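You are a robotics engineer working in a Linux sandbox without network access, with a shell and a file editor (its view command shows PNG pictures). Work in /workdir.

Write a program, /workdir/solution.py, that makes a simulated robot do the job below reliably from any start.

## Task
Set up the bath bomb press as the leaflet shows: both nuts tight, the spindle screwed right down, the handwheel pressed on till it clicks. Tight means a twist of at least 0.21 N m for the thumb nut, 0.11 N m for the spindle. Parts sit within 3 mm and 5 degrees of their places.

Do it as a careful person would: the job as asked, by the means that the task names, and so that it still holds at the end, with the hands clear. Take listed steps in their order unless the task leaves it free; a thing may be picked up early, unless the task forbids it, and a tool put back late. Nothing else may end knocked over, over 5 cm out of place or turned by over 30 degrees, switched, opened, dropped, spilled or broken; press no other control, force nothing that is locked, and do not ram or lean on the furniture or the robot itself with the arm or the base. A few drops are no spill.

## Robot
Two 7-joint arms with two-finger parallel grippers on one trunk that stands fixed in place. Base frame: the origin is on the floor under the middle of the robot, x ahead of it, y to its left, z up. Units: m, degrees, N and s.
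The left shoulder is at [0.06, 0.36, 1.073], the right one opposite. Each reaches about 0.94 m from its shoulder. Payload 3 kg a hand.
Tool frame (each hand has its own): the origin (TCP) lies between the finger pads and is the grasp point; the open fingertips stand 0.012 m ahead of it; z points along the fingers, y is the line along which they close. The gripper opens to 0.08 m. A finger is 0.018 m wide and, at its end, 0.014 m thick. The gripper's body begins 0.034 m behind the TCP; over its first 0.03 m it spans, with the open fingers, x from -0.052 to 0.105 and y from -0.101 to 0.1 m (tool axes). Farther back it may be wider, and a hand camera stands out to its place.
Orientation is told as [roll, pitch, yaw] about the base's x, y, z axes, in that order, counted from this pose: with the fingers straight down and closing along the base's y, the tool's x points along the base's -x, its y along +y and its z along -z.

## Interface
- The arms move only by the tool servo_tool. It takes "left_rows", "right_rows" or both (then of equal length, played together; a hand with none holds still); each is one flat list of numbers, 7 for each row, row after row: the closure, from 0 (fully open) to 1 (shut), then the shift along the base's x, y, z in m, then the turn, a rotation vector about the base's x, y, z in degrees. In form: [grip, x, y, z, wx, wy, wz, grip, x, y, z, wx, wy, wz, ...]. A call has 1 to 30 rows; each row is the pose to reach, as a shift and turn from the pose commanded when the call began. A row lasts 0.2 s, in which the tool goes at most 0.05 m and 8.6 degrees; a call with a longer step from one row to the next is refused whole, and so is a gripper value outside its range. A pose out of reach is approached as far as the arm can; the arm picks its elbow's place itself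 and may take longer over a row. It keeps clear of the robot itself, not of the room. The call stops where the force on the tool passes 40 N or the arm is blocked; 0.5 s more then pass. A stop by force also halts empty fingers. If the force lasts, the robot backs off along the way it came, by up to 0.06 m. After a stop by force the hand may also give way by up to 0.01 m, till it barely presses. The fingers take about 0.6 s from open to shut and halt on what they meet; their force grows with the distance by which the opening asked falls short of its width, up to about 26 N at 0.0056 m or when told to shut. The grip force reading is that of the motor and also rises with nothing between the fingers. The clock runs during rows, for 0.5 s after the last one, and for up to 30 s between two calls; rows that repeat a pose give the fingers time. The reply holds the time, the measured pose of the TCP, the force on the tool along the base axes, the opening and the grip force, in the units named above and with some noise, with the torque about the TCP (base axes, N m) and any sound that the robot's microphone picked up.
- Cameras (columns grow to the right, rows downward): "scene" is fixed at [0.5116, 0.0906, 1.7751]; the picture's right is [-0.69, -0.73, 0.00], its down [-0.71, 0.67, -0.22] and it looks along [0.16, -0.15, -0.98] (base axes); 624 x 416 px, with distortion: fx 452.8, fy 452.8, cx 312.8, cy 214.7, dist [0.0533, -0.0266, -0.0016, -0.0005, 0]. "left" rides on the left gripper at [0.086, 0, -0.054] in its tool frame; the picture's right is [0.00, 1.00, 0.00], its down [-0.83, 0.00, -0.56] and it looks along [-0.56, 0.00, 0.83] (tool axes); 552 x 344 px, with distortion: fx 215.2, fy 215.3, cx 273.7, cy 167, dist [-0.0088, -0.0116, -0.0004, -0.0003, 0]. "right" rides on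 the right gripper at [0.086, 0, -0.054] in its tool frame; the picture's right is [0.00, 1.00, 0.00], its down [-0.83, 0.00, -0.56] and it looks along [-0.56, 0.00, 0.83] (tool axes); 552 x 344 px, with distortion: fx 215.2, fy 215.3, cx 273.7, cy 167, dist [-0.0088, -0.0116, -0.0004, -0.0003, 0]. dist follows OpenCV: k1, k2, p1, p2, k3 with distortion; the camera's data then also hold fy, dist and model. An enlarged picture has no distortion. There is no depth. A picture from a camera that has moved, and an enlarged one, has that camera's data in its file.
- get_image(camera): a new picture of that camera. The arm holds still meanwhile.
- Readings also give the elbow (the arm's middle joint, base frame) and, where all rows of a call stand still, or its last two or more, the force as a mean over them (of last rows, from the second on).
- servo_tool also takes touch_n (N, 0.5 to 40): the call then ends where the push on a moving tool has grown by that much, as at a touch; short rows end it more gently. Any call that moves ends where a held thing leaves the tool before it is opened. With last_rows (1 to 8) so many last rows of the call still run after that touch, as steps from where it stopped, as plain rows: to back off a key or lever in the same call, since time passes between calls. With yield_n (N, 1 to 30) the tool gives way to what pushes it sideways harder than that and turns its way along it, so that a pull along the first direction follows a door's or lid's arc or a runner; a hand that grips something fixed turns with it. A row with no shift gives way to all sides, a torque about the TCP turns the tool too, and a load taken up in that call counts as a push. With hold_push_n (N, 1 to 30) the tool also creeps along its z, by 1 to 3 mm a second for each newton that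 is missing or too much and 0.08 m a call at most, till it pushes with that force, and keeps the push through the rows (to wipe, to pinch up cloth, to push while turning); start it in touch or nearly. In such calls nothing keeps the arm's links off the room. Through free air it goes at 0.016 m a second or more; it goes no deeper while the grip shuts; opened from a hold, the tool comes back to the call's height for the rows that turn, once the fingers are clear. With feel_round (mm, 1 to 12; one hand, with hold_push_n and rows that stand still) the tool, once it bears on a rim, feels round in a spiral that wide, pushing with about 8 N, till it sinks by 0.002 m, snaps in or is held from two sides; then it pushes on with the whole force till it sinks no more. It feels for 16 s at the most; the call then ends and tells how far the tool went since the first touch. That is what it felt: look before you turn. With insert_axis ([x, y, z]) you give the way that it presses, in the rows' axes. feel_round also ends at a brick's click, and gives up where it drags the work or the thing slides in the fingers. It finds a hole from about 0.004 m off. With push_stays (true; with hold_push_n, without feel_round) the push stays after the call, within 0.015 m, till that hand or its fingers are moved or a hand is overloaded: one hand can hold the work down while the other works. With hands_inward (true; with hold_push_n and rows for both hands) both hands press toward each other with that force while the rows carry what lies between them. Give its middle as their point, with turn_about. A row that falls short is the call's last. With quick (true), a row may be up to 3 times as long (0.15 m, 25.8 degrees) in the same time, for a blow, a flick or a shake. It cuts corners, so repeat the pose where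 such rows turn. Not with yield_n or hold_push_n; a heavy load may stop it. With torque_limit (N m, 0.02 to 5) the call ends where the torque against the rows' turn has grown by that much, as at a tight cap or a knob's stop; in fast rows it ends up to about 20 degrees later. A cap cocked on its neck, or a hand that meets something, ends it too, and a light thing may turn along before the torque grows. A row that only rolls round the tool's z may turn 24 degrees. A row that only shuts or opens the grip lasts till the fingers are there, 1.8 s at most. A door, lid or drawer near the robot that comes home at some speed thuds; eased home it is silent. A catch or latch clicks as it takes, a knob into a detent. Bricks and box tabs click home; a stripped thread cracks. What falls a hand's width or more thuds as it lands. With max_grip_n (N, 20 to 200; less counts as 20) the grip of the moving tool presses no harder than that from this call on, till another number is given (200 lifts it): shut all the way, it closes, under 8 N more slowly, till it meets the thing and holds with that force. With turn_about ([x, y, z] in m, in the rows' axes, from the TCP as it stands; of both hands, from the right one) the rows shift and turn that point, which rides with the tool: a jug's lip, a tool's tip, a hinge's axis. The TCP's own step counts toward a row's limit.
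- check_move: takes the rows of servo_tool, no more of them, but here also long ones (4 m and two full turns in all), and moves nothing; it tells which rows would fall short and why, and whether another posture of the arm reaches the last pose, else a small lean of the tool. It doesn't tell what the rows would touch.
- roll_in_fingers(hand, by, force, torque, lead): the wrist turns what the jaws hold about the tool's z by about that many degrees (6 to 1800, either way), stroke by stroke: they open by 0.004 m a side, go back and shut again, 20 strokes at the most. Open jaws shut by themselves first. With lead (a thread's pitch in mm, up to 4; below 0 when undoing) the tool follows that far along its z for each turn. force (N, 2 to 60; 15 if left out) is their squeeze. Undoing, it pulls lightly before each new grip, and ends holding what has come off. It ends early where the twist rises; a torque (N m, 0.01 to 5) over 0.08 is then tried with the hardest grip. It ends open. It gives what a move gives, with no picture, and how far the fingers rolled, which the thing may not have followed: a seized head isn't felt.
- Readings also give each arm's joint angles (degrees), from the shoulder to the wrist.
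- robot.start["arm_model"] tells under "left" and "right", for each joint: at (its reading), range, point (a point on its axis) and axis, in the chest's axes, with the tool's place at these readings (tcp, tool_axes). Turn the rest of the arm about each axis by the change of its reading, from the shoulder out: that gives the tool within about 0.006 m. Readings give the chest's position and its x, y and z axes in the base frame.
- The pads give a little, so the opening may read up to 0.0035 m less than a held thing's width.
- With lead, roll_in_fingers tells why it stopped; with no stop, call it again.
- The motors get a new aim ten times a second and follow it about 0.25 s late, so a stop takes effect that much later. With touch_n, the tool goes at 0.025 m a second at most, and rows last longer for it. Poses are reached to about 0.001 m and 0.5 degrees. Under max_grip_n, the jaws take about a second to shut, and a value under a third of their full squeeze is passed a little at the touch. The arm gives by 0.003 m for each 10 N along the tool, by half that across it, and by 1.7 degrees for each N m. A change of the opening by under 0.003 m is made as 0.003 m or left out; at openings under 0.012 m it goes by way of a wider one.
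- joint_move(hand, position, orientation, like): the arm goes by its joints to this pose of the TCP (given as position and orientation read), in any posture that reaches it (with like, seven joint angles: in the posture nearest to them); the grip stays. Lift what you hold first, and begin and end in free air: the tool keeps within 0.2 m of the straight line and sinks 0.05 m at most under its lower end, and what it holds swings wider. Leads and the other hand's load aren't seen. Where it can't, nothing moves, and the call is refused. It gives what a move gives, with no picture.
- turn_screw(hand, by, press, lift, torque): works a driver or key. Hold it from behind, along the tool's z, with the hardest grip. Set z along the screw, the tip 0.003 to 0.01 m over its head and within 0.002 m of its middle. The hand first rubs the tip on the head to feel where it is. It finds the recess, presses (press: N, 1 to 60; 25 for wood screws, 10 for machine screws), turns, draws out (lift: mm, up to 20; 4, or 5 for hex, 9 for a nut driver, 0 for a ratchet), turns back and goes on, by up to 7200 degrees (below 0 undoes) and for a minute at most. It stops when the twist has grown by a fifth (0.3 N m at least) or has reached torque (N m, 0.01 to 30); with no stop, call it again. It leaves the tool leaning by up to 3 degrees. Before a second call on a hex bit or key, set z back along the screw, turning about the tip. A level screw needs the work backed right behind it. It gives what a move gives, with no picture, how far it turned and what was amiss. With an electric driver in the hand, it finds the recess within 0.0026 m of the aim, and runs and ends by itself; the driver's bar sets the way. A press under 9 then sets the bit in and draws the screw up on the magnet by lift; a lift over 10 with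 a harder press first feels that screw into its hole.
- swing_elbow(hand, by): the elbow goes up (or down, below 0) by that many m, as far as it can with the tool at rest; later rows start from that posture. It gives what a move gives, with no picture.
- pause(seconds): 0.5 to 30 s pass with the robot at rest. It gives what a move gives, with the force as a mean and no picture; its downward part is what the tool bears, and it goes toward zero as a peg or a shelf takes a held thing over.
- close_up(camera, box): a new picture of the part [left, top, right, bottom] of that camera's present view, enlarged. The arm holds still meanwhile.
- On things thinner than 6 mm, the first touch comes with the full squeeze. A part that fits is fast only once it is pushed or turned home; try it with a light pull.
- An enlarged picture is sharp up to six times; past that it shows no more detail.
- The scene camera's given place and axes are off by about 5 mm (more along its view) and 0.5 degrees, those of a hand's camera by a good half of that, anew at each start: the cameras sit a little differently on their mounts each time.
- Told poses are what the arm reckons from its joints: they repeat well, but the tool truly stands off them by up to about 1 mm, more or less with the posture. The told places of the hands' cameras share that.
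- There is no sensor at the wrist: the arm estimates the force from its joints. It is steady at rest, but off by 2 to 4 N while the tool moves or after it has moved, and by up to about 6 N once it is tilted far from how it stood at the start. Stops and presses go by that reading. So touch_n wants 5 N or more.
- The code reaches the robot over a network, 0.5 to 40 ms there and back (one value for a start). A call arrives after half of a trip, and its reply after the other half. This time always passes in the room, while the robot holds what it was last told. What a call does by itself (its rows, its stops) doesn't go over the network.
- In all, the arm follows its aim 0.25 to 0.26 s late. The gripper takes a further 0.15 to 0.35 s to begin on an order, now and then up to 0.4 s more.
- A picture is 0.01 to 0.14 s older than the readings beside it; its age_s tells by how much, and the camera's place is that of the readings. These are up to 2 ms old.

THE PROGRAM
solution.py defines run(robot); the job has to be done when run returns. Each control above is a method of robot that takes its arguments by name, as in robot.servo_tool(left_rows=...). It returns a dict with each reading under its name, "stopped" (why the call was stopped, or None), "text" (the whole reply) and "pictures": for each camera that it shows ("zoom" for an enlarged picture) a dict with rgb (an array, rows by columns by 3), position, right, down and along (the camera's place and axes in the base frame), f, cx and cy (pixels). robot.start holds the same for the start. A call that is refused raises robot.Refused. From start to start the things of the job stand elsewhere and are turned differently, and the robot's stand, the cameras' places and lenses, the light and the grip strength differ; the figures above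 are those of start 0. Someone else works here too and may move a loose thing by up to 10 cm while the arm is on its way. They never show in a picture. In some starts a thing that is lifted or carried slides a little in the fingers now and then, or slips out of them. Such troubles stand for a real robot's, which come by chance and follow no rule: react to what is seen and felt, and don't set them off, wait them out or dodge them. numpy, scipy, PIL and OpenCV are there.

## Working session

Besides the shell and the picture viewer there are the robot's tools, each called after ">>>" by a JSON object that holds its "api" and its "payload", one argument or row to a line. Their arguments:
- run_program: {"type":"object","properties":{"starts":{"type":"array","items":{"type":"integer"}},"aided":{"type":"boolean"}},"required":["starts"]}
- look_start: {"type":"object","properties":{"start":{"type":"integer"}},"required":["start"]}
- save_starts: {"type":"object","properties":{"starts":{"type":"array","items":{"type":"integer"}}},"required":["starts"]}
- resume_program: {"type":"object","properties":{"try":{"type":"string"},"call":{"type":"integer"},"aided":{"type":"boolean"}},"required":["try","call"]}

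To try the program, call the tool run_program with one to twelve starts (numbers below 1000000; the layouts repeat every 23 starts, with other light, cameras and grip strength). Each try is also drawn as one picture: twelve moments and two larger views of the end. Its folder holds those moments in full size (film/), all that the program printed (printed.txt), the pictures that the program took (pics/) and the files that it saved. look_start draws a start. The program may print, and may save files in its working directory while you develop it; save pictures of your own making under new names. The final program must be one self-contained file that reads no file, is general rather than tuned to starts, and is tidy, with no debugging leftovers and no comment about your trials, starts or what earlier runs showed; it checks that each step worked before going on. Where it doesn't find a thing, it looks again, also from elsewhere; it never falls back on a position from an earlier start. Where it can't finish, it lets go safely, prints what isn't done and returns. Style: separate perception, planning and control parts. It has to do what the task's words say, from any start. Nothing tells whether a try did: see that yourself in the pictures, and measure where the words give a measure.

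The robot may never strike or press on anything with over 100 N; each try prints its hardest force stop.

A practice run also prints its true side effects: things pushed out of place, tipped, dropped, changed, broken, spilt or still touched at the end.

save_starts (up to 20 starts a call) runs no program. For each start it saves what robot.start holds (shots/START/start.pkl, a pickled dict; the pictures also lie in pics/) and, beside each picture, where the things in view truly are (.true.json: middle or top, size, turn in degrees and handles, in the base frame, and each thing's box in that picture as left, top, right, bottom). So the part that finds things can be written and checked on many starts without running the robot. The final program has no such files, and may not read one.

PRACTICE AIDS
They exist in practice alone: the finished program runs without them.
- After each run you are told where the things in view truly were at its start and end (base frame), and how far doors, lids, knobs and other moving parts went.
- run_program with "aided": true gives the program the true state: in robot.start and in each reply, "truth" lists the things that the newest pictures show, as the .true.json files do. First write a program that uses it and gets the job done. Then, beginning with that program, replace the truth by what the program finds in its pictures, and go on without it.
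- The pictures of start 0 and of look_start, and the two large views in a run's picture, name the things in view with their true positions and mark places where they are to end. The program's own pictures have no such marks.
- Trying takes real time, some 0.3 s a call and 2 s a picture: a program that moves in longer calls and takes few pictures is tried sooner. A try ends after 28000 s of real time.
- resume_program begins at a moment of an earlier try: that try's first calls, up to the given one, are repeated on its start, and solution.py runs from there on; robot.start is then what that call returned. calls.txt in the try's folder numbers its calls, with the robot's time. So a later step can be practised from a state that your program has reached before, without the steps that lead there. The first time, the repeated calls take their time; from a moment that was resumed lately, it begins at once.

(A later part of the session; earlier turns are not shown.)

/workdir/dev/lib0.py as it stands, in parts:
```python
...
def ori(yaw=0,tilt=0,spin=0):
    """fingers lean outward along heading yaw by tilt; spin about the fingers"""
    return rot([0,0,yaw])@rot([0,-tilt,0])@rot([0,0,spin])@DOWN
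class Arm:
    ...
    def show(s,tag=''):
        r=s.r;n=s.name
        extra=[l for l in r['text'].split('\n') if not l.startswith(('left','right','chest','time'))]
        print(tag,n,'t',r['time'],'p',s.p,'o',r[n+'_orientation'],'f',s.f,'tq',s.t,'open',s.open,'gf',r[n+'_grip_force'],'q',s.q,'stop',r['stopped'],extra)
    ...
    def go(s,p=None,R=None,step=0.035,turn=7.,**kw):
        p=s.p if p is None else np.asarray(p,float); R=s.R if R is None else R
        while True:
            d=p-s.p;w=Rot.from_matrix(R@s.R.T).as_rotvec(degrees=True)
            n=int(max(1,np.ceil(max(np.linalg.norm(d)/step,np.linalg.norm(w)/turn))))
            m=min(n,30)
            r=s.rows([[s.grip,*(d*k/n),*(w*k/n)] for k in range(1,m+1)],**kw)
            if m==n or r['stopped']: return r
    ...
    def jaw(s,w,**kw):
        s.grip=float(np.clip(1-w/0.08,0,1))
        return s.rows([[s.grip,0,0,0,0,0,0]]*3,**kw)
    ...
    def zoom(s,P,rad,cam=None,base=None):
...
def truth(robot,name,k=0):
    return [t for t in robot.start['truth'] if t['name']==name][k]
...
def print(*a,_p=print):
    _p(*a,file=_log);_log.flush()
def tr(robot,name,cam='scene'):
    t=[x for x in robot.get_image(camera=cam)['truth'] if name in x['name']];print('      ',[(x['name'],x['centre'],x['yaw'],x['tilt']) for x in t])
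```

```bash
/workdir/last 2600 | sed 's/ q \[[^]]*\]//' | grep -v '^\(left\|right\|chest\)'
```

```text
008_start9
       [('thumb nut', [0.751, -0.065, 0.901], 47.0, 0), ('thumb nut', [0.704, -0.268, 0.757], -84.0, 0)]
roll 13.6 right t 168.6 p [ 0.7506 -0.0658  0.9086] o [-0.3, 0.1, -65.6] f [ 0.  -1.2 -0.1] tq [ 0.29  0.02 -0.12] open 0.0425 gf 0.1 stop None ['fingers rolled: 90.0', 'strokes: 2']
       [('thumb nut', [0.751, -0.065, 0.901], -43.0, 0), ('thumb nut', [0.704, -0.268, 0.757], -84.0, 0)]
roll 41.3 right t 198.2 p [ 0.7508 -0.0657  0.9078] o [0.0, 0.3, -65.5] f [-0.2 -0.1 -1.6] tq [ 0.17 -0.14 -0.07] open 0.0425 gf 0.2 stop None ['fingers rolled: 360.0', 'strokes: 3']
       [('thumb nut', [0.751, -0.065, 0.9], -43.0, 0), ('thumb nut', [0.704, -0.268, 0.757], -84.0, 0)]
roll 39.1 right t 227.6 p [ 0.7501 -0.0657  0.9067] o [0.5, 0.5, -65.8] f [-0.8 -0.4 -0.7] tq [0.27 0.15 0.  ] open 0.0425 gf 0.1 stop None ['fingers rolled: 360.0', 'strokes: 3']
       [('thumb nut', [0.751, -0.066, 0.898], -43.0, 0), ('thumb nut', [0.704, -0.268, 0.757], -84.0, 0)]
roll 39.3 right t 256.9 p [ 0.7502 -0.0659  0.9051] o [0.7, 0.2, -66.1] f [ 0.3 -0.3  0.3] tq [ 0.23 -0.04  0.13] open 0.0425 gf 0.0 stop None ['fingers rolled: 360.0', 'strokes: 3']
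       [('thumb nut', [0.751, -0.066, 0.897], -44.0, 0), ('thumb nut', [0.704, -0.268, 0.757], -84.0, 0)]
roll 43.2 right t 286.4 p [ 0.7504 -0.0663  0.9033] o [0.8, 0.0, -66.2] f [ 1.2 -1.  -0.4] tq [0.09 0.01 0.11] open 0.0425 gf 0.1 stop None ['fingers rolled: 360.0', 'strokes: 3']
       [('thumb nut', [0.751, -0.066, 0.896], -44.0, 0), ('thumb nut', [0.704, -0.268, 0.757], -84.0, 0)]
roll 44.3 right t 315.9 p [ 0.7501 -0.0652  0.9022] o [0.5, 0.0, -66.5] f [ 0.1  0.5 -1.5] tq [0.11 0.03 0.02] open 0.0425 gf 0.0 stop None ['fingers rolled: 360.0', 'strokes: 3']
       [('thumb nut', [0.751, -0.066, 0.895], -44.0, 0), ('thumb nut', [0.704, -0.268, 0.757], -84.0, 0)]
roll 31.1 right t 337.8 p [ 0.7504 -0.0649  0.9018] o [-0.4, -0.1, 82.9] f [ 0.4 -1.3 -0.7] tq [ 0.43 -0.21 -0.01] open 0.0425 gf 0.0 stop the twist at the wrist rose to the torque asked for ['fingers rolled: 21.0', 'strokes: 2', 'stopped: the twist at the wrist rose to the torque asked for']
       [('thumb nut', [0.751, -0.066, 0.894], -75.0, 0), ('thumb nut', [0.704, -0.268, 0.757], -84.0, 0)]
{'stopped': 'the twist at the wrist rose to the torque asked for', 'text': 'time: 337.8\nleft_position: [0.6203, 0.1003, 0.971]\nleft_orientation: [-0.1, -35.3, -49.6]\nleft_wrist_force: [-2.3, 2.3, -0.7]\nleft_mean force: [-2.35, 2.3, -0.71]\nleft_ft_torque: [-0.4, -0.34, -0.07]\nleft_opening: 0.0796\nleft_grip_force: 0.1\nleft_joint angles: [41.1, 12.3, -14.1, 126.7, 63.8, 17.0, -79.6]\nleft_elbow: [0.1831, 0.2789, 1.3651]\nright_position: [0.7504, -0.0649, 0.9018]\nright_orientation: [-0.4, -0.1, 82.9]\nright_wrist_force: [0.4, -1.3, -0.7]\nright_mean force: [0.51, -1.36, -0.73]\nright_ft_torque: [0.43, -0.21, -0.01]\nright_opening: 0.0425\nright_grip_force: 0.0\nright_joint angles: [12.2, 48.2, 15.9, 72.7, -13.7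, 60.5, -53.2]\nright_elbow: [0.337, -0.2769, 1.2248]\nchest position: [0.0001, -0.0001, 1.0729]\nchest axes: [[1.0, 0.0, 0.0], [0.0, 1.0, 0.0], [0.0, 0.0, 1.0]]\nfingers rolled: 21.0\nstrokes: 2\nstopped: the twist at the wrist rose to the torque asked for', 'time': 337.8, 'left_position': [0.6203, 0.1003, 0.971], 'left_orientation': [-0.1, -35.3, -49.6], 'left_wrist_force': [-2.3, 2.3, -0.7], 'left_mean force': [-2.35, 2.3, -0.71], 'left_ft_torque': [-0.4, -0.34, -0.07], 'left_opening': 0.0796, 'left_grip_force': 0.1, 'left_joint angles': [41.1, 12.3, -14.1, 126.7, 63.8, 17.0, -79.6], 'left_elbow': [0.1831, 0.2789, 1.3651], 'right_position': [0.7504, -0.0649, 0.9018], 'right_orientation': [-0.4, -0.1, 82.9], 'right_wrist_force': [0.4, -1.3, -0.7], 'right_mean force': [0.51, -1.36, -0.73], 'right_ft_torque': [0.43, -0.21, -0.01], 'right_opening': 0.0425, 'right_grip_force': 0.0, 'right_joint angles': [12.2, 48.2, 15.9, 72.7, -13.7, 60.5, -53.2], 'right_elbow': [0.337, -0.2769, 1.2248], 'chest position': [0.0001, -0.0001, 1.0729], 'chest axes': [[1.0, 0.0, 0.0], [0.0, 1.0, 0.0], [0.0, 0.0, 1.0]], 'fingers rolled': 21.0, 'strokes': 2, 'truth': [{'name': 'press stand', 'centre': [0.719, -0.001, 0.822], 'size': [0.2, 0.11, 0.165], 'yaw': -64.0, 'tilt': 0, 'foot_top_z': [0.74, 0.905]}, {'name': 'pink mold cup', 'centre': [0.719, -0.001, 0.77], 'size': [0.051, 0.051, 0.032], 'yaw': 81.0, 'tilt': 0, 'foot_top_z': [0.754, 0.786]}, {'name': 'mold sleeve', 'centre': [0.719, -0.001, 0.789], 'size': [0.059, 0.059, 0.058], 'yaw': -9.0, 'tilt': 0, 'foot_top_z': [0.76, 0.818]}, {'name': 'purple plunger', 'centre': [0.719, -0.001, 0.823], 'size': [0.051, 0.051, 0.073], 'yaw': -20.0, 'tilt': 0, 'foot_top_z': [0.786, 0.859]}, {'name': 'crossbar', 'centre': [0.719, -0.001, 0.883], 'size':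 [0.174, 0.03, 0.017], 'yaw': -64.0, 'tilt': 0, 'foot_top_z': [0.875, 0.89
```

```bash
cd /workdir/dev; tail -5 ../runs/008_start9/calls.txt; cat > e6.py <<'EOF'
C=np.array([0.7187,-0.0005,0.74]);YA=-63.76;AX=np.array([np.cos(np.radians(YA)),np.sin(np.radians(YA)),0])
def run(robot):
    robot.start=robot.pause(seconds=0.5)
    L=Arm(robot,'left');Rr=Arm(robot,'right')
    Rr.grip=1-0.0425/0.08
    Rr.jaw(0);Rr.show('grip');tr(robot,'nut','left')
    for k in range(14):
        Rr.rows([[1,0,0,0,0,0,-1.5],[1,0,0,0,0,0,-3],[1,0,0,0,0,0,-3],[1,0,0,0,0,0,-3]]);Rr.show('turn');tr(robot,'nut','left')
    Rr.jaw(0.0425);Rr.show();tr(robot,'nut','left')
    Rr.jaw(0);
    for k in range(8):
        Rr.rows([[1,0,0,0,0,0,1.5],[1,0,0,0,0,0,3],[1,0,0,0,0,0,3],[1,0,0,0,0,0,3]]);Rr.show('back');tr(robot,'nut','left')
    Rr.jaw(0.0425);Rr.show();tr(robot,'nut','left')
    for rows in ([[Rr.grip,0,0,0.0002*k,0,0,23*k] for k in range(1,3)],[[Rr.grip,0,0,0,0,0,-23*k] for k in range(1,3)]):
        try: Rr.rows(rows);Rr.show('fast')
        except robot.Refused as e: print(e)
EOF
cat lib0.py e6.py > ../solution.py
```

```text
123 315.9 s get_image
124 337.8 s roll_in_fingers
125 337.8 s get_image
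126 337.9 s close_up
127 337.9 s get_image
```

>>> {"api": "resume_program", "payload": {
  "try": "008_start9",
  "call": 127,
  "aided": true
}}

```text
start 9: the program ran to its end; ended at 377 s after 54 calls; force stops 0; side effects: none; picture: runs/009_start9/film.png
truly, at the start (base frame, m): press stand middle [0.719, -0.001, 0.822], turned -64.0 degrees; pink mold cup middle [0.643, 0.24, 0.766], turned 81.0 degrees; mold sleeve middle [0.688, 0.426, 0.769], turned -8.0 degrees; purple plunger middle [0.872, 0.156, 0.782], turned -22.0 degrees; crossbar middle [0.76, -0.279, 0.768], turned -94.0 degrees; thumb nut middle [0.71, -0.189, 0.757], turned 46.0 degrees; thumb nut middle [0.704, -0.268, 0.757], turned -84.0 degrees; spindle middle [0.812, -0.228, 0.764], turned -117.0 degrees; black handwheel middle [0.837, -0.339, 0.763], turned -94.0 degrees; parts board middle [0.755, 0.276, 0.745], turned -87.0 degrees; parts board middle [0.76, -0.279, 0.765], turned -94.0 degrees
truly, at the end (base frame, m): press stand middle [0.719, -0.001, 0.822], turned -64.0 degrees; mold sleeve middle [0.719, -0.001, 0.789], turned -9.0 degrees; purple plunger middle [0.719, -0.001, 0.823], turned -20.0 degrees; crossbar middle [0.719, -0.001, 0.883], turned -64.0 degrees; thumb nut middle [0.75, -0.066, 0.894], turned -90.0 degrees; thumb nut middle [0.704, -0.268, 0.757], turned -84.0 degrees; spindle middle [0.801, -0.222, 0.764], turned 154.0 degrees; black handwheel middle [0.837, -0.339, 0.763], turned -94.0 degrees; parts board middle [0.76, -0.279, 0.765], turned -94.0 degrees; bath bomb press leaflet middle [1.052, -0.024, 0.873], turned -83.0 degrees; parts board middle [0.755, 0.276, 0.745], turned -87.0 degrees
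```

```bash
/workdir/last 400 | sed 's/ q \[[^]]*\]//; s/, (.thumb nut., .0.704.*//' | grep -v '^\(left\|right\|chest\)'
```

```text
009_start9
grip right t 340.4 p [ 0.7505 -0.065   0.9017] o [-0.4, -0.1, 82.9] f [-1.7 -2.   0.4] tq [ 0.5  -0.43  0.19] open 0.0274 gf 40.1 stop None []
       [('thumb nut', [0.751, -0.066, 0.894], -75.0, 0)
turn right t 341.8 p [ 0.7505 -0.065   0.9017] o [-0.4, -0.1, 80.3] f [ 0.5 -2.7  0.8] tq [0.44 0.27 0.35] open 0.0274 gf 39.7 stop None []
       [('thumb nut', [0.751, -0.066, 0.894], -77.0, 0)
turn right t 343.1 p [ 0.7506 -0.065   0.9018] o [-0.2, -0.1, 77.3] f [-2.2 -2.5  1.4] tq [ 0.31 -0.15  0.45] open 0.0272 gf 39.8 stop None []
       [('thumb nut', [0.751, -0.066, 0.894], -80.0, 0)
turn right t 344.5 p [ 0.7506 -0.065   0.9018] o [-0.2, -0.1, 74.8] f [-0.4 -1.7  0.3] tq [0.36 0.18 0.49] open 0.0272 gf 39.6 stop None []
       [('thumb nut', [0.75, -0.066, 0.894], -82.0, 0)
turn right t 345.8 p [ 0.7506 -0.0651  0.9019] o [-0.3, 0.1, 71.7] f [ 0.7 -1.7 -0.4] tq [0.43 0.19 0.55] open 0.0274 gf 39.9 stop None []
       [('thumb nut', [0.75, -0.066, 0.894], -84.0, 0)
turn right t 347.2 p [ 0.7507 -0.0651  0.9019] o [-0.3, 0.1, 68.7] f [ 0.3 -1.4 -0.7] tq [0.25 0.07 0.38] open 0.0274 gf 39.9 stop None []
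       [('thumb nut', [0.75, -0.066, 0.894], -87.0, 0)
turn right t 348.5 p [ 0.7507 -0.0653  0.9019] o [-0.3, -0.1, 65.8] f [ 1.2 -1.  -1.6] tq [0.44 0.14 0.64] open 0.0275 gf 40.2 stop None []
       [('thumb nut', [0.75, -0.066, 0.894], -89.0, 0)
turn right t 349.9 p [ 0.7508 -0.0651  0.9019] o [-0.2, -0.1, 62.7] f [ 2.1  0.4 -1.4] tq [0.36 0.1  0.66] open 0.0279 gf 40.1 stop None []
       [('thumb nut', [0.75, -0.066, 0.894], -89.0, 0)
turn right t 351.2 p [ 0.7507 -0.0653  0.9019] o [-0.5, -0.1, 59.6] f [ 0.3 -0.4 -1.4] tq [-0.02 -0.31  0.43] open 0.0283 gf 40.2 stop None []
       [('thumb nut', [0.75, -0.066, 0.894], -90.0, 0)
turn right t 352.6 p [ 0.7507 -0.0653  0.9019] o [-0.4, 0.0, 56.6] f [ 0.1 -0.5 -0.7] tq [-0.01 -0.3   0.47] open 0.0286 gf 40.3 stop None []
       [('thumb nut', [0.75, -0.066, 0.894], -90.0, 0)
turn right t 353.9 p [ 0.7508 -0.0653  0.9019] o [-0.3, 0.0, 53.3] f [ 0.9 -0.6 -1. ] tq [0.31 0.08 0.36] open 0.0288 gf 39.4 stop None []
       [('thumb nut', [0.75, -0.066, 0.894], -91.0, 0)
turn right t 355.3 p [ 0.7509 -0.0653  0.9019] o [-0.2, 0.0, 50.4] f [ 0.1 -1.1 -0.6] tq [0.38 0.21 0.34] open 0.029 gf 40.2 stop None []
       [('thumb nut', [0.75, -0.066, 0.894], -91.0, 0)
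turn right t 356.6 p [ 0.7507 -0.0655  0.9019] o [-0.4, 0.0, 47.1] f [-1.  -0.4 -0.9] tq [ 0.18 -0.3   0.14] open 0.0292 gf 39.9 stop None []
       [('thumb nut', [0.75, -0.066, 0.894], -91.0, 0)
turn right t 358.0 p [ 0.7508 -0.0655  0.9019] o [-0.3, 0.0, 44.1] f [ 0.4  0.7 -0.7] tq [ 0.04 -0.05  0.17] open 0.0292 gf 39.7 stop None []
       [('thumb nut', [0.75, -0.066, 0.894], -91.0, 0)
turn right t 359.3 p [ 0.7508 -0.0655  0.9019] o [-0.3, 0.1, 41.2] f [ 0.6  1.8 -0.7] tq [ 0.01 -0.05  0.17] open 0.0292 gf 39.8 stop None []
       [('thumb nut', [0.75, -0.066, 0.894], -91.0, 0)
 right t 360.9 p [ 0.7509 -0.0655  0.902 ] o [-0.3, 0.0, 40.7] f [-0.1  1.5 -0.8] tq [ 0.06 -0.13  0.12] open 0.0421 gf 0.1 stop None []
       [('thumb nut', [0.75, -0.066, 0.894], -91.0, 0)
back right t 363.7 p [ 0.7508 -0.0655  0.902 ] o [-0.5, 0.0, 43.5] f [-1.9 -0.3 -0.4] tq [ 0.58 -0.04 -0.11] open 0.0292 gf 40.5 stop None []
       [('thumb nut', [0.75, -0.066, 0.894], -91.0, 0)
back right t 365.1 p [ 0.7508 -0.0655  0.902 ] o [-0.5, -0.1, 46.6] f [ 0.1  1.2 -0.6] tq [ 0.14 -0.07 -0.38] open 0.0292 gf 40.0 stop None []
       [('thumb nut', [0.75, -0.066, 0.894], -91.0, 0)
back right t 366.4 p [ 0.7507 -0.0655  0.902 ] o [-0.5, -0.1, 49.5] f [ 0.8 -0.9 -0.5] tq [ 0.48  0.28 -0.07] open 0.0292 gf 40.2 stop None []
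       [('thumb nut', [0.75, -0.066, 0.894], -90.0, 0)
back right t 367.8 p [ 0.7507 -0.0655  0.902 ] o [-0.4, -0.2, 52.5] f [ 0.6 -0.1 -0.5] tq [ 0.09 -0.24 -0.13] open 0.029 gf 40.5 stop None []
       [('thumb nut', [0.75, -0.066, 0.894], -90.0, 0)
back right t 369.1 p [ 0.7506 -0.0655  0.902 ] o [-0.4, -0.2, 55.7] f [ 0.4 -1.4  0.4] tq [ 0.52 -0.02  0.22] open 0.0286 gf 39.7 stop None []
       [('thumb nut', [0.75, -0.066, 0.894], -90.0, 0)
back right t 370.5 p [ 0.7506 -0.0655  0.902 ] o [-0.4, -0.3, 58.8] f [-0.8  0.2 -0.2] tq [ 0.07 -0.26  0.19] open 0.0283 gf 40.5 stop None []
       [('thumb nut', [0.75, -0.066, 0.894], -90.0, 0)
back right t 371.8 p [ 0.7506 -0.0654  0.902 ] o [-0.3, -0.3, 62.1] f [1.4 2.1 0.3] tq [-0.24  0.02  0.06] open 0.0277 gf 40.4 stop None []
       [('thumb nut', [0.75, -0.066, 0.894], -90.0, 0)
back right t 373.2 p [ 0.7506 -0.0652  0.9021] o [-0.5, 0.0, 65.2] f [ 1.2  0.2 -0.7] tq [ 0.11 -0.09 -0.06] open 0.0274 gf 39.3 stop None []
       [('thumb nut', [0.75, -0.066, 0.894], -90.0, 0)
 right t 374.7 p [ 0.7506 -0.0652  0.9021] o [-0.5, 0.0, 64.7] f [ 1.2  0.  -1.3] tq [ 0.04 -0.11 -0.07] open 0.0423 gf 0.1 stop None []
       [('thumb nut', [0.75, -0.066, 0.894], -90.0, 0)
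fast right t 375.6 p [ 0.7505 -0.065   0.9021] o [-0.5, 0.1, 111.1] f [ 0.8 -1.2 -0.9] tq [ 0.29 -0.13 -0.09] open 0.0423 gf 0.0 stop None []
fast right t 376.6 p [ 0.7507 -0.0653  0.9023] o [-0.3, -0.1, 64.4] f [ 0.5  0.6 -0.6] tq [ 0.23 -0.19  0.16] open 0.0423 gf 0.1 stop None []
```

```bash
cd /workdir/dev; cat > e7.py <<'EOF'
def run(robot):
    L=Arm(robot,'left');Rr=Arm(robot,'right')
    data=[];T={}
    def note(r):
        for t in r.get('truth',[]): T[(t['name'],tuple(np.round(t['centre'],2)))]=t
    note(robot.start)
    def snap(a,tag,P,rad):
        r=robot.get_image(camera=a.name);note(r);b=r['pictures'][a.name]
        if P is None: z=robot.close_up(camera=a.name,box=[40,20,512,310])['pictures']['zoom']
        else: z=a.zoom(P,rad,base=b)
        data.append(dict(tag=tag,hand=a.name,p=a.p.copy(),R=a.R.copy(),pic=z,open=a.open))
    def view(a,P,head,rho,h,tilt=0):
        S=np.array([0.06,0.36 if a is L else -0.36]);psi=np.degrees(np.arctan2(P[1]-S[1],P[0]-S[0]))+head
        R=ori(psi,tilt);e=np.array([np.cos(np.radians(psi)),np.sin(np.radians(psi)),0])
        a.go(P-rho*e+[0,0,h]-R@[0.086,0,-0.054],R)
    Rr.go([0.45,-0.42,1.1],ori())
    for a,s in((L,1),(Rr,-1)):
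        a.go([0.62,0.38*s,1.12],ori(-12*s));snap(a,'wide',None,0)
        a.go([0.66,0.10*s,1.12],ori(0));snap(a,'wide',None,0)
        st=np.array(truth(robot,'press stand')['centre']);st[2]=0.78
        for head,rho,h,tilt in((-50,0.17,0.27,0),(0,0.12,0.27,0),(50,0.17,0.27,0),(0,0.26,0.2,25)):
            view(a,st,head*s,rho,h,tilt);snap(a,'stand',st+[0,0,0.03],0.12)
        b=[t for t in T.values() if t['name']=='parts board' and (t['size'][2]<0.02)==(s>0)][0];P=np.array(b['centre']);P[2]=0.75
        for head,rho,h in((-45,0.19,0.33),(0,0.12,0.36),(45,0.19,0.33)):
            view(a,P,head*s,rho,h);snap(a,'board',P,0.17)
        a.go([0.45,0.42*s,1.1],ori())
    pickle.dump((data,list(T.values())),open('data.pkl','wb'))
EOF
cat lib0.py e7.py > ../solution.py
```

```text
(no output)
```

>>> {"api": "run_program", "payload": {
  "starts": [0,1,2,3,4,5,6,7,8,9,10,11],
  "aided": true
}}

```text
start 0: the program ran to its end; ended at 49 s after 57 calls; force stops 0; side effects: none; picture: runs/010_start0/film.png
truly, at the start (base frame, m): press stand middle [0.711, -0.065, 0.822], turned -177.0 degrees; pink mold cup middle [0.589, 0.139, 0.756], turned -39.0 degrees; mold sleeve middle [0.761, 0.291, 0.779], turned -10.0 degrees; purple plunger middle [0.795, 0.118, 0.787], turned 138.0 degrees; crossbar middle [0.758, -0.325, 0.768], turned -90.0 degrees; thumb nut middle [0.675, -0.245, 0.757], turned 42.0 degrees; thumb nut middle [0.705, -0.322, 0.757], turned -19.0 degrees; spindle middle [0.869, -0.299, 0.764], turned 73.0 degrees; black handwheel middle [0.826, -0.43, 0.763], turned -16.0 degrees; parts board middle [0.733, 0.211, 0.745], turned -85.0 degrees; parts board middle [0.758, -0.325, 0.765], turned -90.0 degrees
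truly, at the end (base frame, m): press stand middle [0.711, -0.065, 0.822], turned -177.0 degrees; pink mold cup middle [0.589, 0.139, 0.756], turned -39.0 degrees; mold sleeve middle [0.761, 0.291, 0.779], turned -10.0 degrees; purple plunger middle [0.795, 0.118, 0.787], turned 138.0 degrees; crossbar middle [0.758, -0.325, 0.768], turned -90.0 degrees; thumb nut middle [0.675, -0.245, 0.757], turned 42.0 degrees; thumb nut middle [0.705, -0.322, 0.757], turned -19.0 degrees; spindle middle [0.869, -0.299, 0.764], turned 73.0 degrees; black handwheel middle [0.826, -0.43, 0.763], turned -16.0 degrees

start 1: the program ran to its end; ended at 52 s after 57 calls; force stops 0; side effects: none; picture: runs/010_start1/film.png
truly, at the start (base frame, m): press stand middle [0.74, 0.152, 0.822], turned -2.0 degrees; pink mold cup middle [0.596, 0.292, 0.756], turned 67.0 degrees; mold sleeve middle [0.699, 0.504, 0.776], turned 82.0 degrees; purple plunger middle [0.854, 0.264, 0.787], turned -35.0 degrees; crossbar middle [0.758, -0.175, 0.768], turned -90.0 degrees; thumb nut middle [0.606, -0.154, 0.747], turned 4.0 degrees; thumb nut middle [0.611, -0.201, 0.747], turned 168.0 degrees; spindle middle [0.87, -0.092, 0.764], turned 14.0 degrees; black handwheel middle [0.838, -0.23, 0.763], turned -90.0 degrees; parts board middle [0.758, 0.375, 0.745], turned -90.0 degrees; parts board middle [0.758, -0.175, 0.765], turned -90.0 degrees
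truly, at the end (base frame, m): press stand middle [0.74, 0.152, 0.822], turned -2.0 degrees; pink mold cup middle [0.596, 0.292, 0.756], turned 67.0 degrees; mold sleeve middle [0.699, 0.504, 0.776], turned 82.0 degrees; purple plunger middle [0.854, 0.264, 0.787], turned -35.0 degrees; crossbar middle [0.758, -0.175, 0.768], turned -90.0 degrees; thumb nut middle [0.606, -0.154, 0.747], turned 4.0 degrees; thumb nut middle [0.611, -0.201, 0.747], turned 168.0 degrees; spindle middle [0.87, -0.092, 0.764], turned 14.0 degrees; black handwheel middle [0.838, -0.23, 0.763], turned -90.0 degrees; door middle [0.05, -0.572, 0.999], turned to 0.0 degrees (shut 0.0, open 100.0)
truly, parts that move: door turns from 0 (shut) to 100 (open) degrees: 0 at the start, 0 to 0 on the way, 0 at the end

start 2: the program ran to its end; ended at 47 s after 57 calls; force stops 0; side effects: none; picture: runs/010_start2/film.png
truly, at the start (base frame, m): press stand middle [0.692, 0.008, 0.822], turned 58.0 degrees; pink mold cup middle [0.609, 0.188, 0.761], turned -110.0 degrees; mold sleeve middle [0.748, 0.439, 0.775], turned 63.0 degrees; purple plunger middle [0.809, 0.227, 0.787], turned -83.0 degrees; crossbar middle [0.747, -0.278, 0.768], turned -96.0 degrees; thumb nut middle [0.793, -0.271, 0.757], turned -12.0 degrees; thumb nut middle [0.675, -0.287, 0.757], turned 144.0 degrees; spindle middle [0.877, -0.26, 0.755], turned 87.0 degrees; black handwheel middle [0.814, -0.398, 0.763], turned -25.0 degrees; parts board middle [0.74, 0.303, 0.745], turned -83.0 degrees; parts board middle [0.747, -0.278, 0.765], turned -96.0 degrees
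truly, at the end (base frame, m): press stand middle [0.692, 0.008, 0.822], turned 58.0 degrees; pink mold cup middle [0.609, 0.188, 0.761], turned -110.0 degrees; mold sleeve middle [0.748, 0.439, 0.775], turned 63.0 degrees; purple plunger middle [0.809, 0.227, 0.787], turned -83.0 degrees; crossbar middle [0.747, -0.278, 0.768], turned -96.0 degrees; thumb nut middle [0.793, -0.271, 0.757], turned -12.0 degrees; thumb nut middle [0.675, -0.287, 0.757], turned 144.0 degrees; spindle middle [0.877, -0.26, 0.755], turned 87.0 degrees; black handwheel middle [0.814, -0.398, 0.763], turned -25.0 degrees

start 3: the program ran to its end; ended at 48 s after 57 calls; force stops 0; side effects: none; picture: runs/010_start3/film.png
truly, at the start (base frame, m): press stand middle [0.794, -0.083, 0.822], turned -97.0 degrees; pink mold cup middle [0.668, 0.08, 0.756], turned -132.0 degrees; mold sleeve middle [0.76, 0.216, 0.779], turned 150.0 degrees; purple plunger middle [0.881, 0.125, 0.787], turned -90.0 degrees; crossbar middle [0.802, -0.394, 0.768], turned -100.0 degrees; thumb nut middle [0.712, -0.308, 0.757], turned -120.0 degrees; thumb nut middle [0.688, -0.393, 0.757], turned -33.0 degrees; spindle middle [0.942, -0.38, 0.755], turned 39.0 degrees; black handwheel middle [0.852, -0.492, 0.763], turned -57.0 degrees
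truly, at the end (base frame, m): press stand middle [0.794, -0.083, 0.822], turned -97.0 degrees; pink mold cup middle [0.668, 0.08, 0.756], turned -132.0 degrees; mold sleeve middle [0.76, 0.216, 0.779], turned 150.0 degrees; purple plunger middle [0.881, 0.125, 0.787], turned -90.0 degrees; crossbar middle [0.802, -0.394, 0.768], turned -100.0 degrees; thumb nut middle [0.712, -0.308, 0.757], turned -120.0 degrees; thumb nut middle [0.688, -0.393, 0.757], turned -33.0 degrees; spindle middle [0.942, -0.38, 0.755], turned 39.0 degrees; black handwheel middle [0.852, -0.492, 0.763], turned -57.0 degrees

start 4: the program ran to its end; ended at 48 s after 57 calls; force stops 0; side effects: none; picture: runs/010_start4/film.png
truly, at the start (base frame, m): press stand middle [0.784, -0.021, 0.822], turned 60.0 degrees; pink mold cup middle [0.645, 0.326, 0.766], turned 113.0 degrees; mold sleeve middle [0.753, 0.375, 0.779], turned -126.0 degrees; purple plunger middle [0.823, 0.179, 0.787], turned -38.0 degrees; crossbar middle [0.758, -0.275, 0.768], turned -90.0 degrees; thumb nut middle [0.631, -0.222, 0.753], turned -34.0 degrees; thumb nut middle [0.602, -0.296, 0.747], turned -167.0 degrees; spindle middle [0.866, -0.207, 0.764], turned -128.0 degrees; black handwheel middle [0.838, -0.33, 0.763], turned -90.0 degrees; parts board middle [0.758, -0.275, 0.765], turned -90.0 degrees; parts board middle [0.755, 0.269, 0.745], turned -93.0 degrees
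truly, at the end (base frame, m): press stand middle [0.784, -0.021, 0.822], turned 60.0 degrees; pink mold cup middle [0.645, 0.326, 0.766], turned 113.0 degrees; mold sleeve middle [0.753, 0.375, 0.779], turned -126.0 degrees; purple plunger middle [0.823, 0.179, 0.787], turned -38.0 degrees; crossbar middle [0.758, -0.275, 0.768], turned -90.0 degrees; thumb nut middle [0.631, -0.222, 0.753], turned -34.0 degrees; thumb nut middle [0.602, -0.296, 0.747], turned -167.0 degrees; spindle middle [0.866, -0.207, 0.764], turned -128.0 degrees; black handwheel middle [0.838, -0.33, 0.763], turned -90.0 degrees

start 5: the program ran to its end; ended at 49 s after 57 calls; force stops 0; side effects: none; picture: runs/010_start5/film.png
truly, at the start (base frame, m): press stand middle [0.751, 0.046, 0.822], turned -109.0 degrees; pink mold cup middle [0.622, 0.234, 0.762], turned 12.0 degrees; mold sleeve middle [0.77, 0.468, 0.774], turned -158.0 degrees; purple plunger middle [0.802, 0.132, 0.766], turned 163.0 degrees; crossbar middle [0.753, -0.216, 0.768], turned -86.0 degrees; thumb nut middle [0.629, -0.153, 0.757], turned 0.0 degrees; thumb nut middle [0.69, -0.266, 0.757], turned -19.0 degrees; spindle middle [0.805, -0.222, 0.764], turned 21.0 degrees; black handwheel middle [0.849, -0.294, 0.763], turned 55.0 degrees; parts board middle [0.753, -0.216, 0.765], turned -86.0 degrees; parts board middle [0.758, 0.325, 0.745], turned -90.0 degrees
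truly, at the end (base frame, m): press stand middle [0.751, 0.046, 0.822], turned -109.0 degrees; pink mold cup middle [0.622, 0.234, 0.762], turned 12.0 degrees; mold sleeve middle [0.77, 0.468, 0.774], turned -158.0 degrees; purple plunger middle [0.802, 0.132, 0.766], turned 163.0 degrees; crossbar middle [0.753, -0.216, 0.768], turned -86.0 degrees; thumb nut middle [0.629, -0.153, 0.757], turned 0.0 degrees; thumb nut middle [0.69, -0.266, 0.757], turned -19.0 degrees; spindle middle [0.805, -0.222, 0.764], turned 21.0 degrees; black handwheel middle [0.849, -0.294, 0.763], turned 55.0 degrees

start 6: the program ran to its end; ended at 51 s after 57 calls; force stops 0; side effects: none; picture: runs/010_start6/film.png
truly, at the start (base frame, m): press stand middle [0.755, -0.008, 0.822], turned -116.0 degrees; pink mold cup middle [0.619, 0.223, 0.761], turned 17.0 degrees; mold sleeve middle [0.725, 0.377, 0.779], turned -120.0 degrees; purple plunger middle [0.815, 0.174, 0.787], turned -139.0 degrees; crossbar middle [0.758, -0.283, 0.768], turned -95.0 degrees; thumb nut middle [0.669, -0.218, 0.757], turned 71.0 degrees; thumb nut middle [0.695, -0.303, 0.757], turned 72.0 degrees; spindle middle [0.852, -0.275, 0.764], turned -23.0 degrees; black handwheel middle [0.851, -0.4, 0.763], turned 108.0 degrees; parts board middle [0.762, 0.284, 0.745], turned -88.0 degrees; parts board middle [0.758, -0.283, 0.765], turned -95.0 degrees
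truly, at the end (base frame, m): press stand middle [0.755, -0.008, 0.822], turned -116.0 degrees; pink mold cup middle [0.619, 0.223, 0.761], turned 17.0 degrees; mold sleeve middle [0.725, 0.377, 0.779], turned -120.0 degrees; purple plunger middle [0.815, 0.174, 0.787], turned -139.0 degrees; crossbar middle [0.758, -0.283, 0.768], turned -95.0 degrees; thumb nut middle [0.669, -0.218, 0.757], turned 71.0 degrees; thumb nut middle [0.695, -0.303, 0.757], turned 72.0 degrees; spindle middle [0.852, -0.275, 0.764], turned -23.0 degrees; black handwheel middle [0.851, -0.4, 0.763], turned 108.0 degrees

start 7: the program ran to its end; ended at 49 s after 57 calls; force stops 0; side effects: none; picture: runs/010_start7/film.png
truly, at the start (base frame, m): press stand middle [0.694, 0.052, 0.822], turned -3.0 degrees; pink mold cup middle [0.594, 0.303, 0.756], turned -31.0 degrees; mold sleeve middle [0.804, 0.439, 0.779], turned 156.0 degrees; purple plunger middle [0.817, 0.244, 0.787], turned 165.0 degrees; crossbar middle [0.756, -0.237, 0.768], turned -93.0 degrees; thumb nut middle [0.629, -0.156, 0.75], turned -144.0 degrees; thumb nut middle [0.679, -0.273, 0.757], turned -93.0 degrees; spindle middle [0.882, -0.184, 0.756], turned -13.0 degrees; black handwheel middle [0.819, -0.338, 0.763], turned 86.0 degrees; parts board middle [0.756, -0.237, 0.765], turned -93.0 degrees; parts board middle [0.751, 0.358, 0.745], turned -94.0 degrees
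truly, at the end (base frame, m): press stand middle [0.694, 0.052, 0.822], turned -3.0 degrees; pink mold cup middle [0.594, 0.303, 0.756], turned -31.0 degrees; mold sleeve middle [0.804, 0.439, 0.779], turned 156.0 degrees; purple plunger middle [0.817, 0.244, 0.787], turned 165.0 degrees; crossbar middle [0.756, -0.237, 0.768], turned -93.0 degrees; thumb nut middle [0.629, -0.156, 0.75], turned -144.0 degrees; thumb nut middle [0.679, -0.273, 0.757], turned -93.0 degrees; spindle middle [0.882, -0.184, 0.756], turned -13.0 degrees; black handwheel middle [0.819, -0.338, 0.763], turned 86.0 degrees

start 8: the program ran to its end; ended at 48 s after 57 calls; force stops 0; side effects: none; picture: runs/010_start8/film.png
truly, at the start (base frame, m): press stand middle [0.748, 0.088, 0.822], turned 176.0 degrees; pink mold cup middle [0.631, 0.272, 0.766], turned 51.0 degrees; mold sleeve middle [0.829, 0.452, 0.779], turned 129.0 degrees; purple plunger middle [0.88, 0.274, 0.782], turned -162.0 degrees; crossbar middle [0.767, -0.189, 0.768], turned -73.0 degrees; thumb nut middle [0.627, -0.223, 0.747], turned -111.0 degrees; thumb nut middle [0.706, -0.222, 0.757], turned 50.0 degrees; spindle middle [0.844, -0.16, 0.764], turned 128.0 degrees; black handwheel middle [0.855, -0.25, 0.763], turned -99.0 degrees; parts board middle [0.74, 0.374, 0.745], turned -87.0 degrees; parts board middle [0.767, -0.189, 0.765], turned -73.0 degrees
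truly, at the end (base frame, m): press stand middle [0.748, 0.088, 0.822], turned 176.0 degrees; pink mold cup middle [0.631, 0.272, 0.766], turned 51.0 degrees; mold sleeve middle [0.829, 0.452, 0.779], turned 129.0 degrees; purple plunger middle [0.88, 0.274, 0.782], turned -162.0 degrees; crossbar middle [0.767, -0.189, 0.768], turned -73.0 degrees; thumb nut middle [0.627, -0.223, 0.747], turned -111.0 degrees; thumb nut middle [0.706, -0.222, 0.757], turned 50.0 degrees; spindle middle [0.844, -0.16, 0.764], turned 128.0 degrees; black handwheel middle [0.855, -0.25, 0.763], turned -99.0 degrees; door middle [0.05, -0.572, 0.999], turned to 0.0 degrees (shut 0.0, open 100.0)
truly, parts that move: door turns from 0 (shut) to 100 (open) degrees: 0 at the start, 0 to 0 on the way, 0 at the end

start 9: the program ran to its end; ended at 50 s after 57 calls; force stops 0; side effects: none; picture: runs/010_start9/film.png
truly, at the start (base frame, m): press stand middle [0.719, -0.001, 0.822], turned -64.0 degrees; pink mold cup middle [0.643, 0.24, 0.766], turned 81.0 degrees; mold sleeve middle [0.688, 0.426, 0.769], turned -8.0 degrees; purple plunger middle [0.872, 0.156, 0.782], turned -22.0 degrees; crossbar middle [0.76, -0.279, 0.768], turned -94.0 degrees; thumb nut middle [0.71, -0.189, 0.757], turned 46.0 degrees; thumb nut middle [0.704, -0.268, 0.757], turned -84.0 degrees; spindle middle [0.812, -0.228, 0.764], turned -117.0 degrees; black handwheel middle [0.837, -0.339, 0.763], turned -94.0 degrees; parts board middle [0.755, 0.276, 0.745], turned -87.0 degrees; parts board middle [0.76, -0.279, 0.765], turned -94.0 degrees
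truly, at the end (base frame, m): press stand middle [0.719, -0.001, 0.822], turned -64.0 degrees; pink mold cup middle [0.643, 0.24, 0.766], turned 81.0 degrees; mold sleeve middle [0.688, 0.426, 0.769], turned -8.0 degrees; purple plunger middle [0.872, 0.156, 0.782], turned -22.0 degrees; crossbar middle [0.76, -0.279, 0.768], turned -94.0 degrees; thumb nut middle [0.71, -0.189, 0.757], turned 46.0 degrees; thumb nut middle [0.704, -0.268, 0.757], turned -84.0 degrees; spindle middle [0.812, -0.228, 0.764], turned -117.0 degrees; black handwheel middle [0.837, -0.339, 0.763], turned -94.0 degrees

start 10: the program ran to its end; ended at 48 s after 57 calls; force stops 0; side effects: none; picture: runs/010_start10/film.png
truly, at the start (base frame, m): press stand middle [0.789, -0.104, 0.822], turned 92.0 degrees; pink mold cup middle [0.784, 0.125, 0.766], turned 125.0 degrees; mold sleeve middle [0.774, 0.327, 0.775], turned 57.0 degrees; purple plunger middle [0.866, 0.11, 0.787], turned 67.0 degrees; crossbar middle [0.808, -0.375, 0.768], turned -90.0 degrees; thumb nut middle [0.741, -0.398, 0.757], turned -110.0 degrees; thumb nut middle [0.654, -0.42, 0.747], turned 11.0 degrees; spindle middle [0.86, -0.352, 0.764], turned 2.0 degrees; black handwheel middle [0.906, -0.428, 0.763], turned 31.0 degrees; parts board middle [0.808, -0.375, 0.765], turned -90.0 degrees
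truly, at the end (base frame, m): press stand middle [0.789, -0.104, 0.822], turned 92.0 degrees; pink mold cup middle [0.784, 0.125, 0.766], turned 125.0 degrees; mold sleeve middle [0.774, 0.327, 0.775], turned 57.0 degrees; purple plunger middle [0.866, 0.11, 0.787], turned 67.0 degrees; crossbar middle [0.808, -0.375, 0.768], turned -90.0 degrees; thumb nut middle [0.741, -0.398, 0.757], turned -110.0 degrees; thumb nut middle [0.654, -0.42, 0.747], turned 11.0 degrees; spindle middle [0.86, -0.352, 0.764], turned 2.0 degrees; black handwheel middle [0.906, -0.428, 0.763], turned 31.0 degrees

start 11: the program ran to its end; ended at 51 s after 57 calls; force stops 0; side effects: none; picture: runs/010_start11/film.png
truly, at the start (base frame, m): press stand middle [0.746, -0.008, 0.822], turned -52.0 degrees; pink mold cup middle [0.741, 0.219, 0.766], turned -40.0 degrees; mold sleeve middle [0.852, 0.393, 0.779], turned 79.0 degrees; purple plunger middle [0.896, 0.167, 0.782], turned -59.0 degrees; crossbar middle [0.758, -0.275, 0.768], turned -90.0 degrees; thumb nut middle [0.625, -0.199, 0.749], turned -28.0 degrees; thumb nut middle [0.608, -0.308, 0.747], turned 91.0 degrees; spindle middle [0.885, -0.245, 0.755], turned -50.0 degrees; black handwheel middle [0.827, -0.367, 0.763], turned 145.0 degrees; parts board middle [0.783, 0.283, 0.745], turned -93.0 degrees; parts board middle [0.758, -0.275, 0.765], turned -90.0 degrees
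truly, at the end (base frame, m): press stand middle [0.746, -0.008, 0.822], turned -52.0 degrees; pink mold cup middle [0.741, 0.219, 0.766], turned -40.0 degrees; mold sleeve middle [0.852, 0.393, 0.779], turned 79.0 degrees; purple plunger middle [0.896, 0.167, 0.782], turned -59.0 degrees; crossbar middle [0.758, -0.275, 0.768], turned -90.0 degrees; thumb nut middle [0.625, -0.199, 0.749], turned -28.0 degrees; thumb nut middle [0.608, -0.308, 0.747], turned 91.0 degrees; spindle middle [0.885, -0.245, 0.755], turned -50.0 degrees; black handwheel middle [0.827, -0.367, 0.763], turned 145.0 degrees
```

```bash
cd /workdir/runs; ls -ld --time-style=full-iso 0[12]* | awk '{print $7,$9}'; python3 - <<'EOF'
import pickle,glob,numpy as np
for f in sorted(glob.glob('0[12]*/data.pkl')):
    D,T=pickle.load(open(f,'rb'))
    print(f,[(t['centre'],t['size'],t['yaw'],t['tilt']) for t in T if 'leaf' in t['name']][:1],[t['centre'] for t in T if 'cloth' in t['name']][:1],set(t['name'] for t in T)-{'press stand','pink mold cup','mold sleeve','purple plunger','crossbar','thumb nut','spindle','black handwheel','parts board','teal washcloth','bath bomb press leaflet'})
EOF
```

```text
09:23:44.130590841 010_start0
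09:23:58.122591510 010_start1
09:23:53.642591296 010_start10
09:23:33.654590340 010_start11
09:23:42.874590781 010_start2
09:23:33.074590313 010_start3
09:23:56.534591434 010_start4
09:23:45.754590919 010_start5
09:23:35.414590424 010_start6
09:23:43.982590834 010_start7
09:23:33.446590330 010_start8
09:23:56.134591415 010_start9
010_start0/data.pkl [([1.052, 0.045, 0.873], [0.42, 0.193, 0.265], -78.0, 0)] [[0.955, -0.53, 0.763]] set()
010_start1/data.pkl [([1.019, 0.003, 0.873], [0.42, 0.193, 0.265], -91.0, 0)] [[0.955, -0.38, 0.763]] {'door'}
010_start10/data.pkl [([1.072, -0.123, 0.873], [0.42, 0.193, 0.265], -94.0, 0)] [[1.005, -0.58, 0.763]] set()
010_start11/data.pkl [([1.053, 0.049, 0.873], [0.42, 0.193, 0.265], -86.0, 0)] [[0.955, -0.48, 0.763]] set()
010_start2/data.pkl [([1.053, -0.045, 0.873], [0.42, 0.193, 0.265], -91.0, 0)] [[0.955, -0.48, 0.763]] set()
010_start3/data.pkl [([1.089, -0.154, 0.873], [0.42, 0.193, 0.265], -94.0, 0)] [[1.005, -0.58, 0.763]] set()
010_start4/data.pkl [([1.048, -0.028, 0.873], [0.42, 0.193, 0.265], -95.0, 0)] [[0.955, -0.48, 0.763]] set()
010_start5/data.pkl [([1.033, -0.034, 0.873], [0.42, 0.193, 0.265], -84.0, 0)] [[0.955, -0.43, 0.763]] set()
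010_start6/data.pkl [([1.029, -0.045, 0.873], [0.42, 0.193, 0.265], -93.0, 0)] [[0.955, -0.48, 0.763]] set()
010_start7/data.pkl [([1.036, 0.078, 0.873], [0.42, 0.193, 0.265], -101.0, 0)] [[0.955, -0.43, 0.763]] set()
010_start8/data.pkl [([1.039, 0.197, 0.873], [0.42, 0.193, 0.265], -85.0, 0)] [[0.955, -0.38, 0.763]] {'door'}
010_start9/data.pkl [([1.052, -0.024, 0.873], [0.42, 0.193, 0.265], -83.0, 0)] [[0.955, -0.48, 0.763]] set()
```

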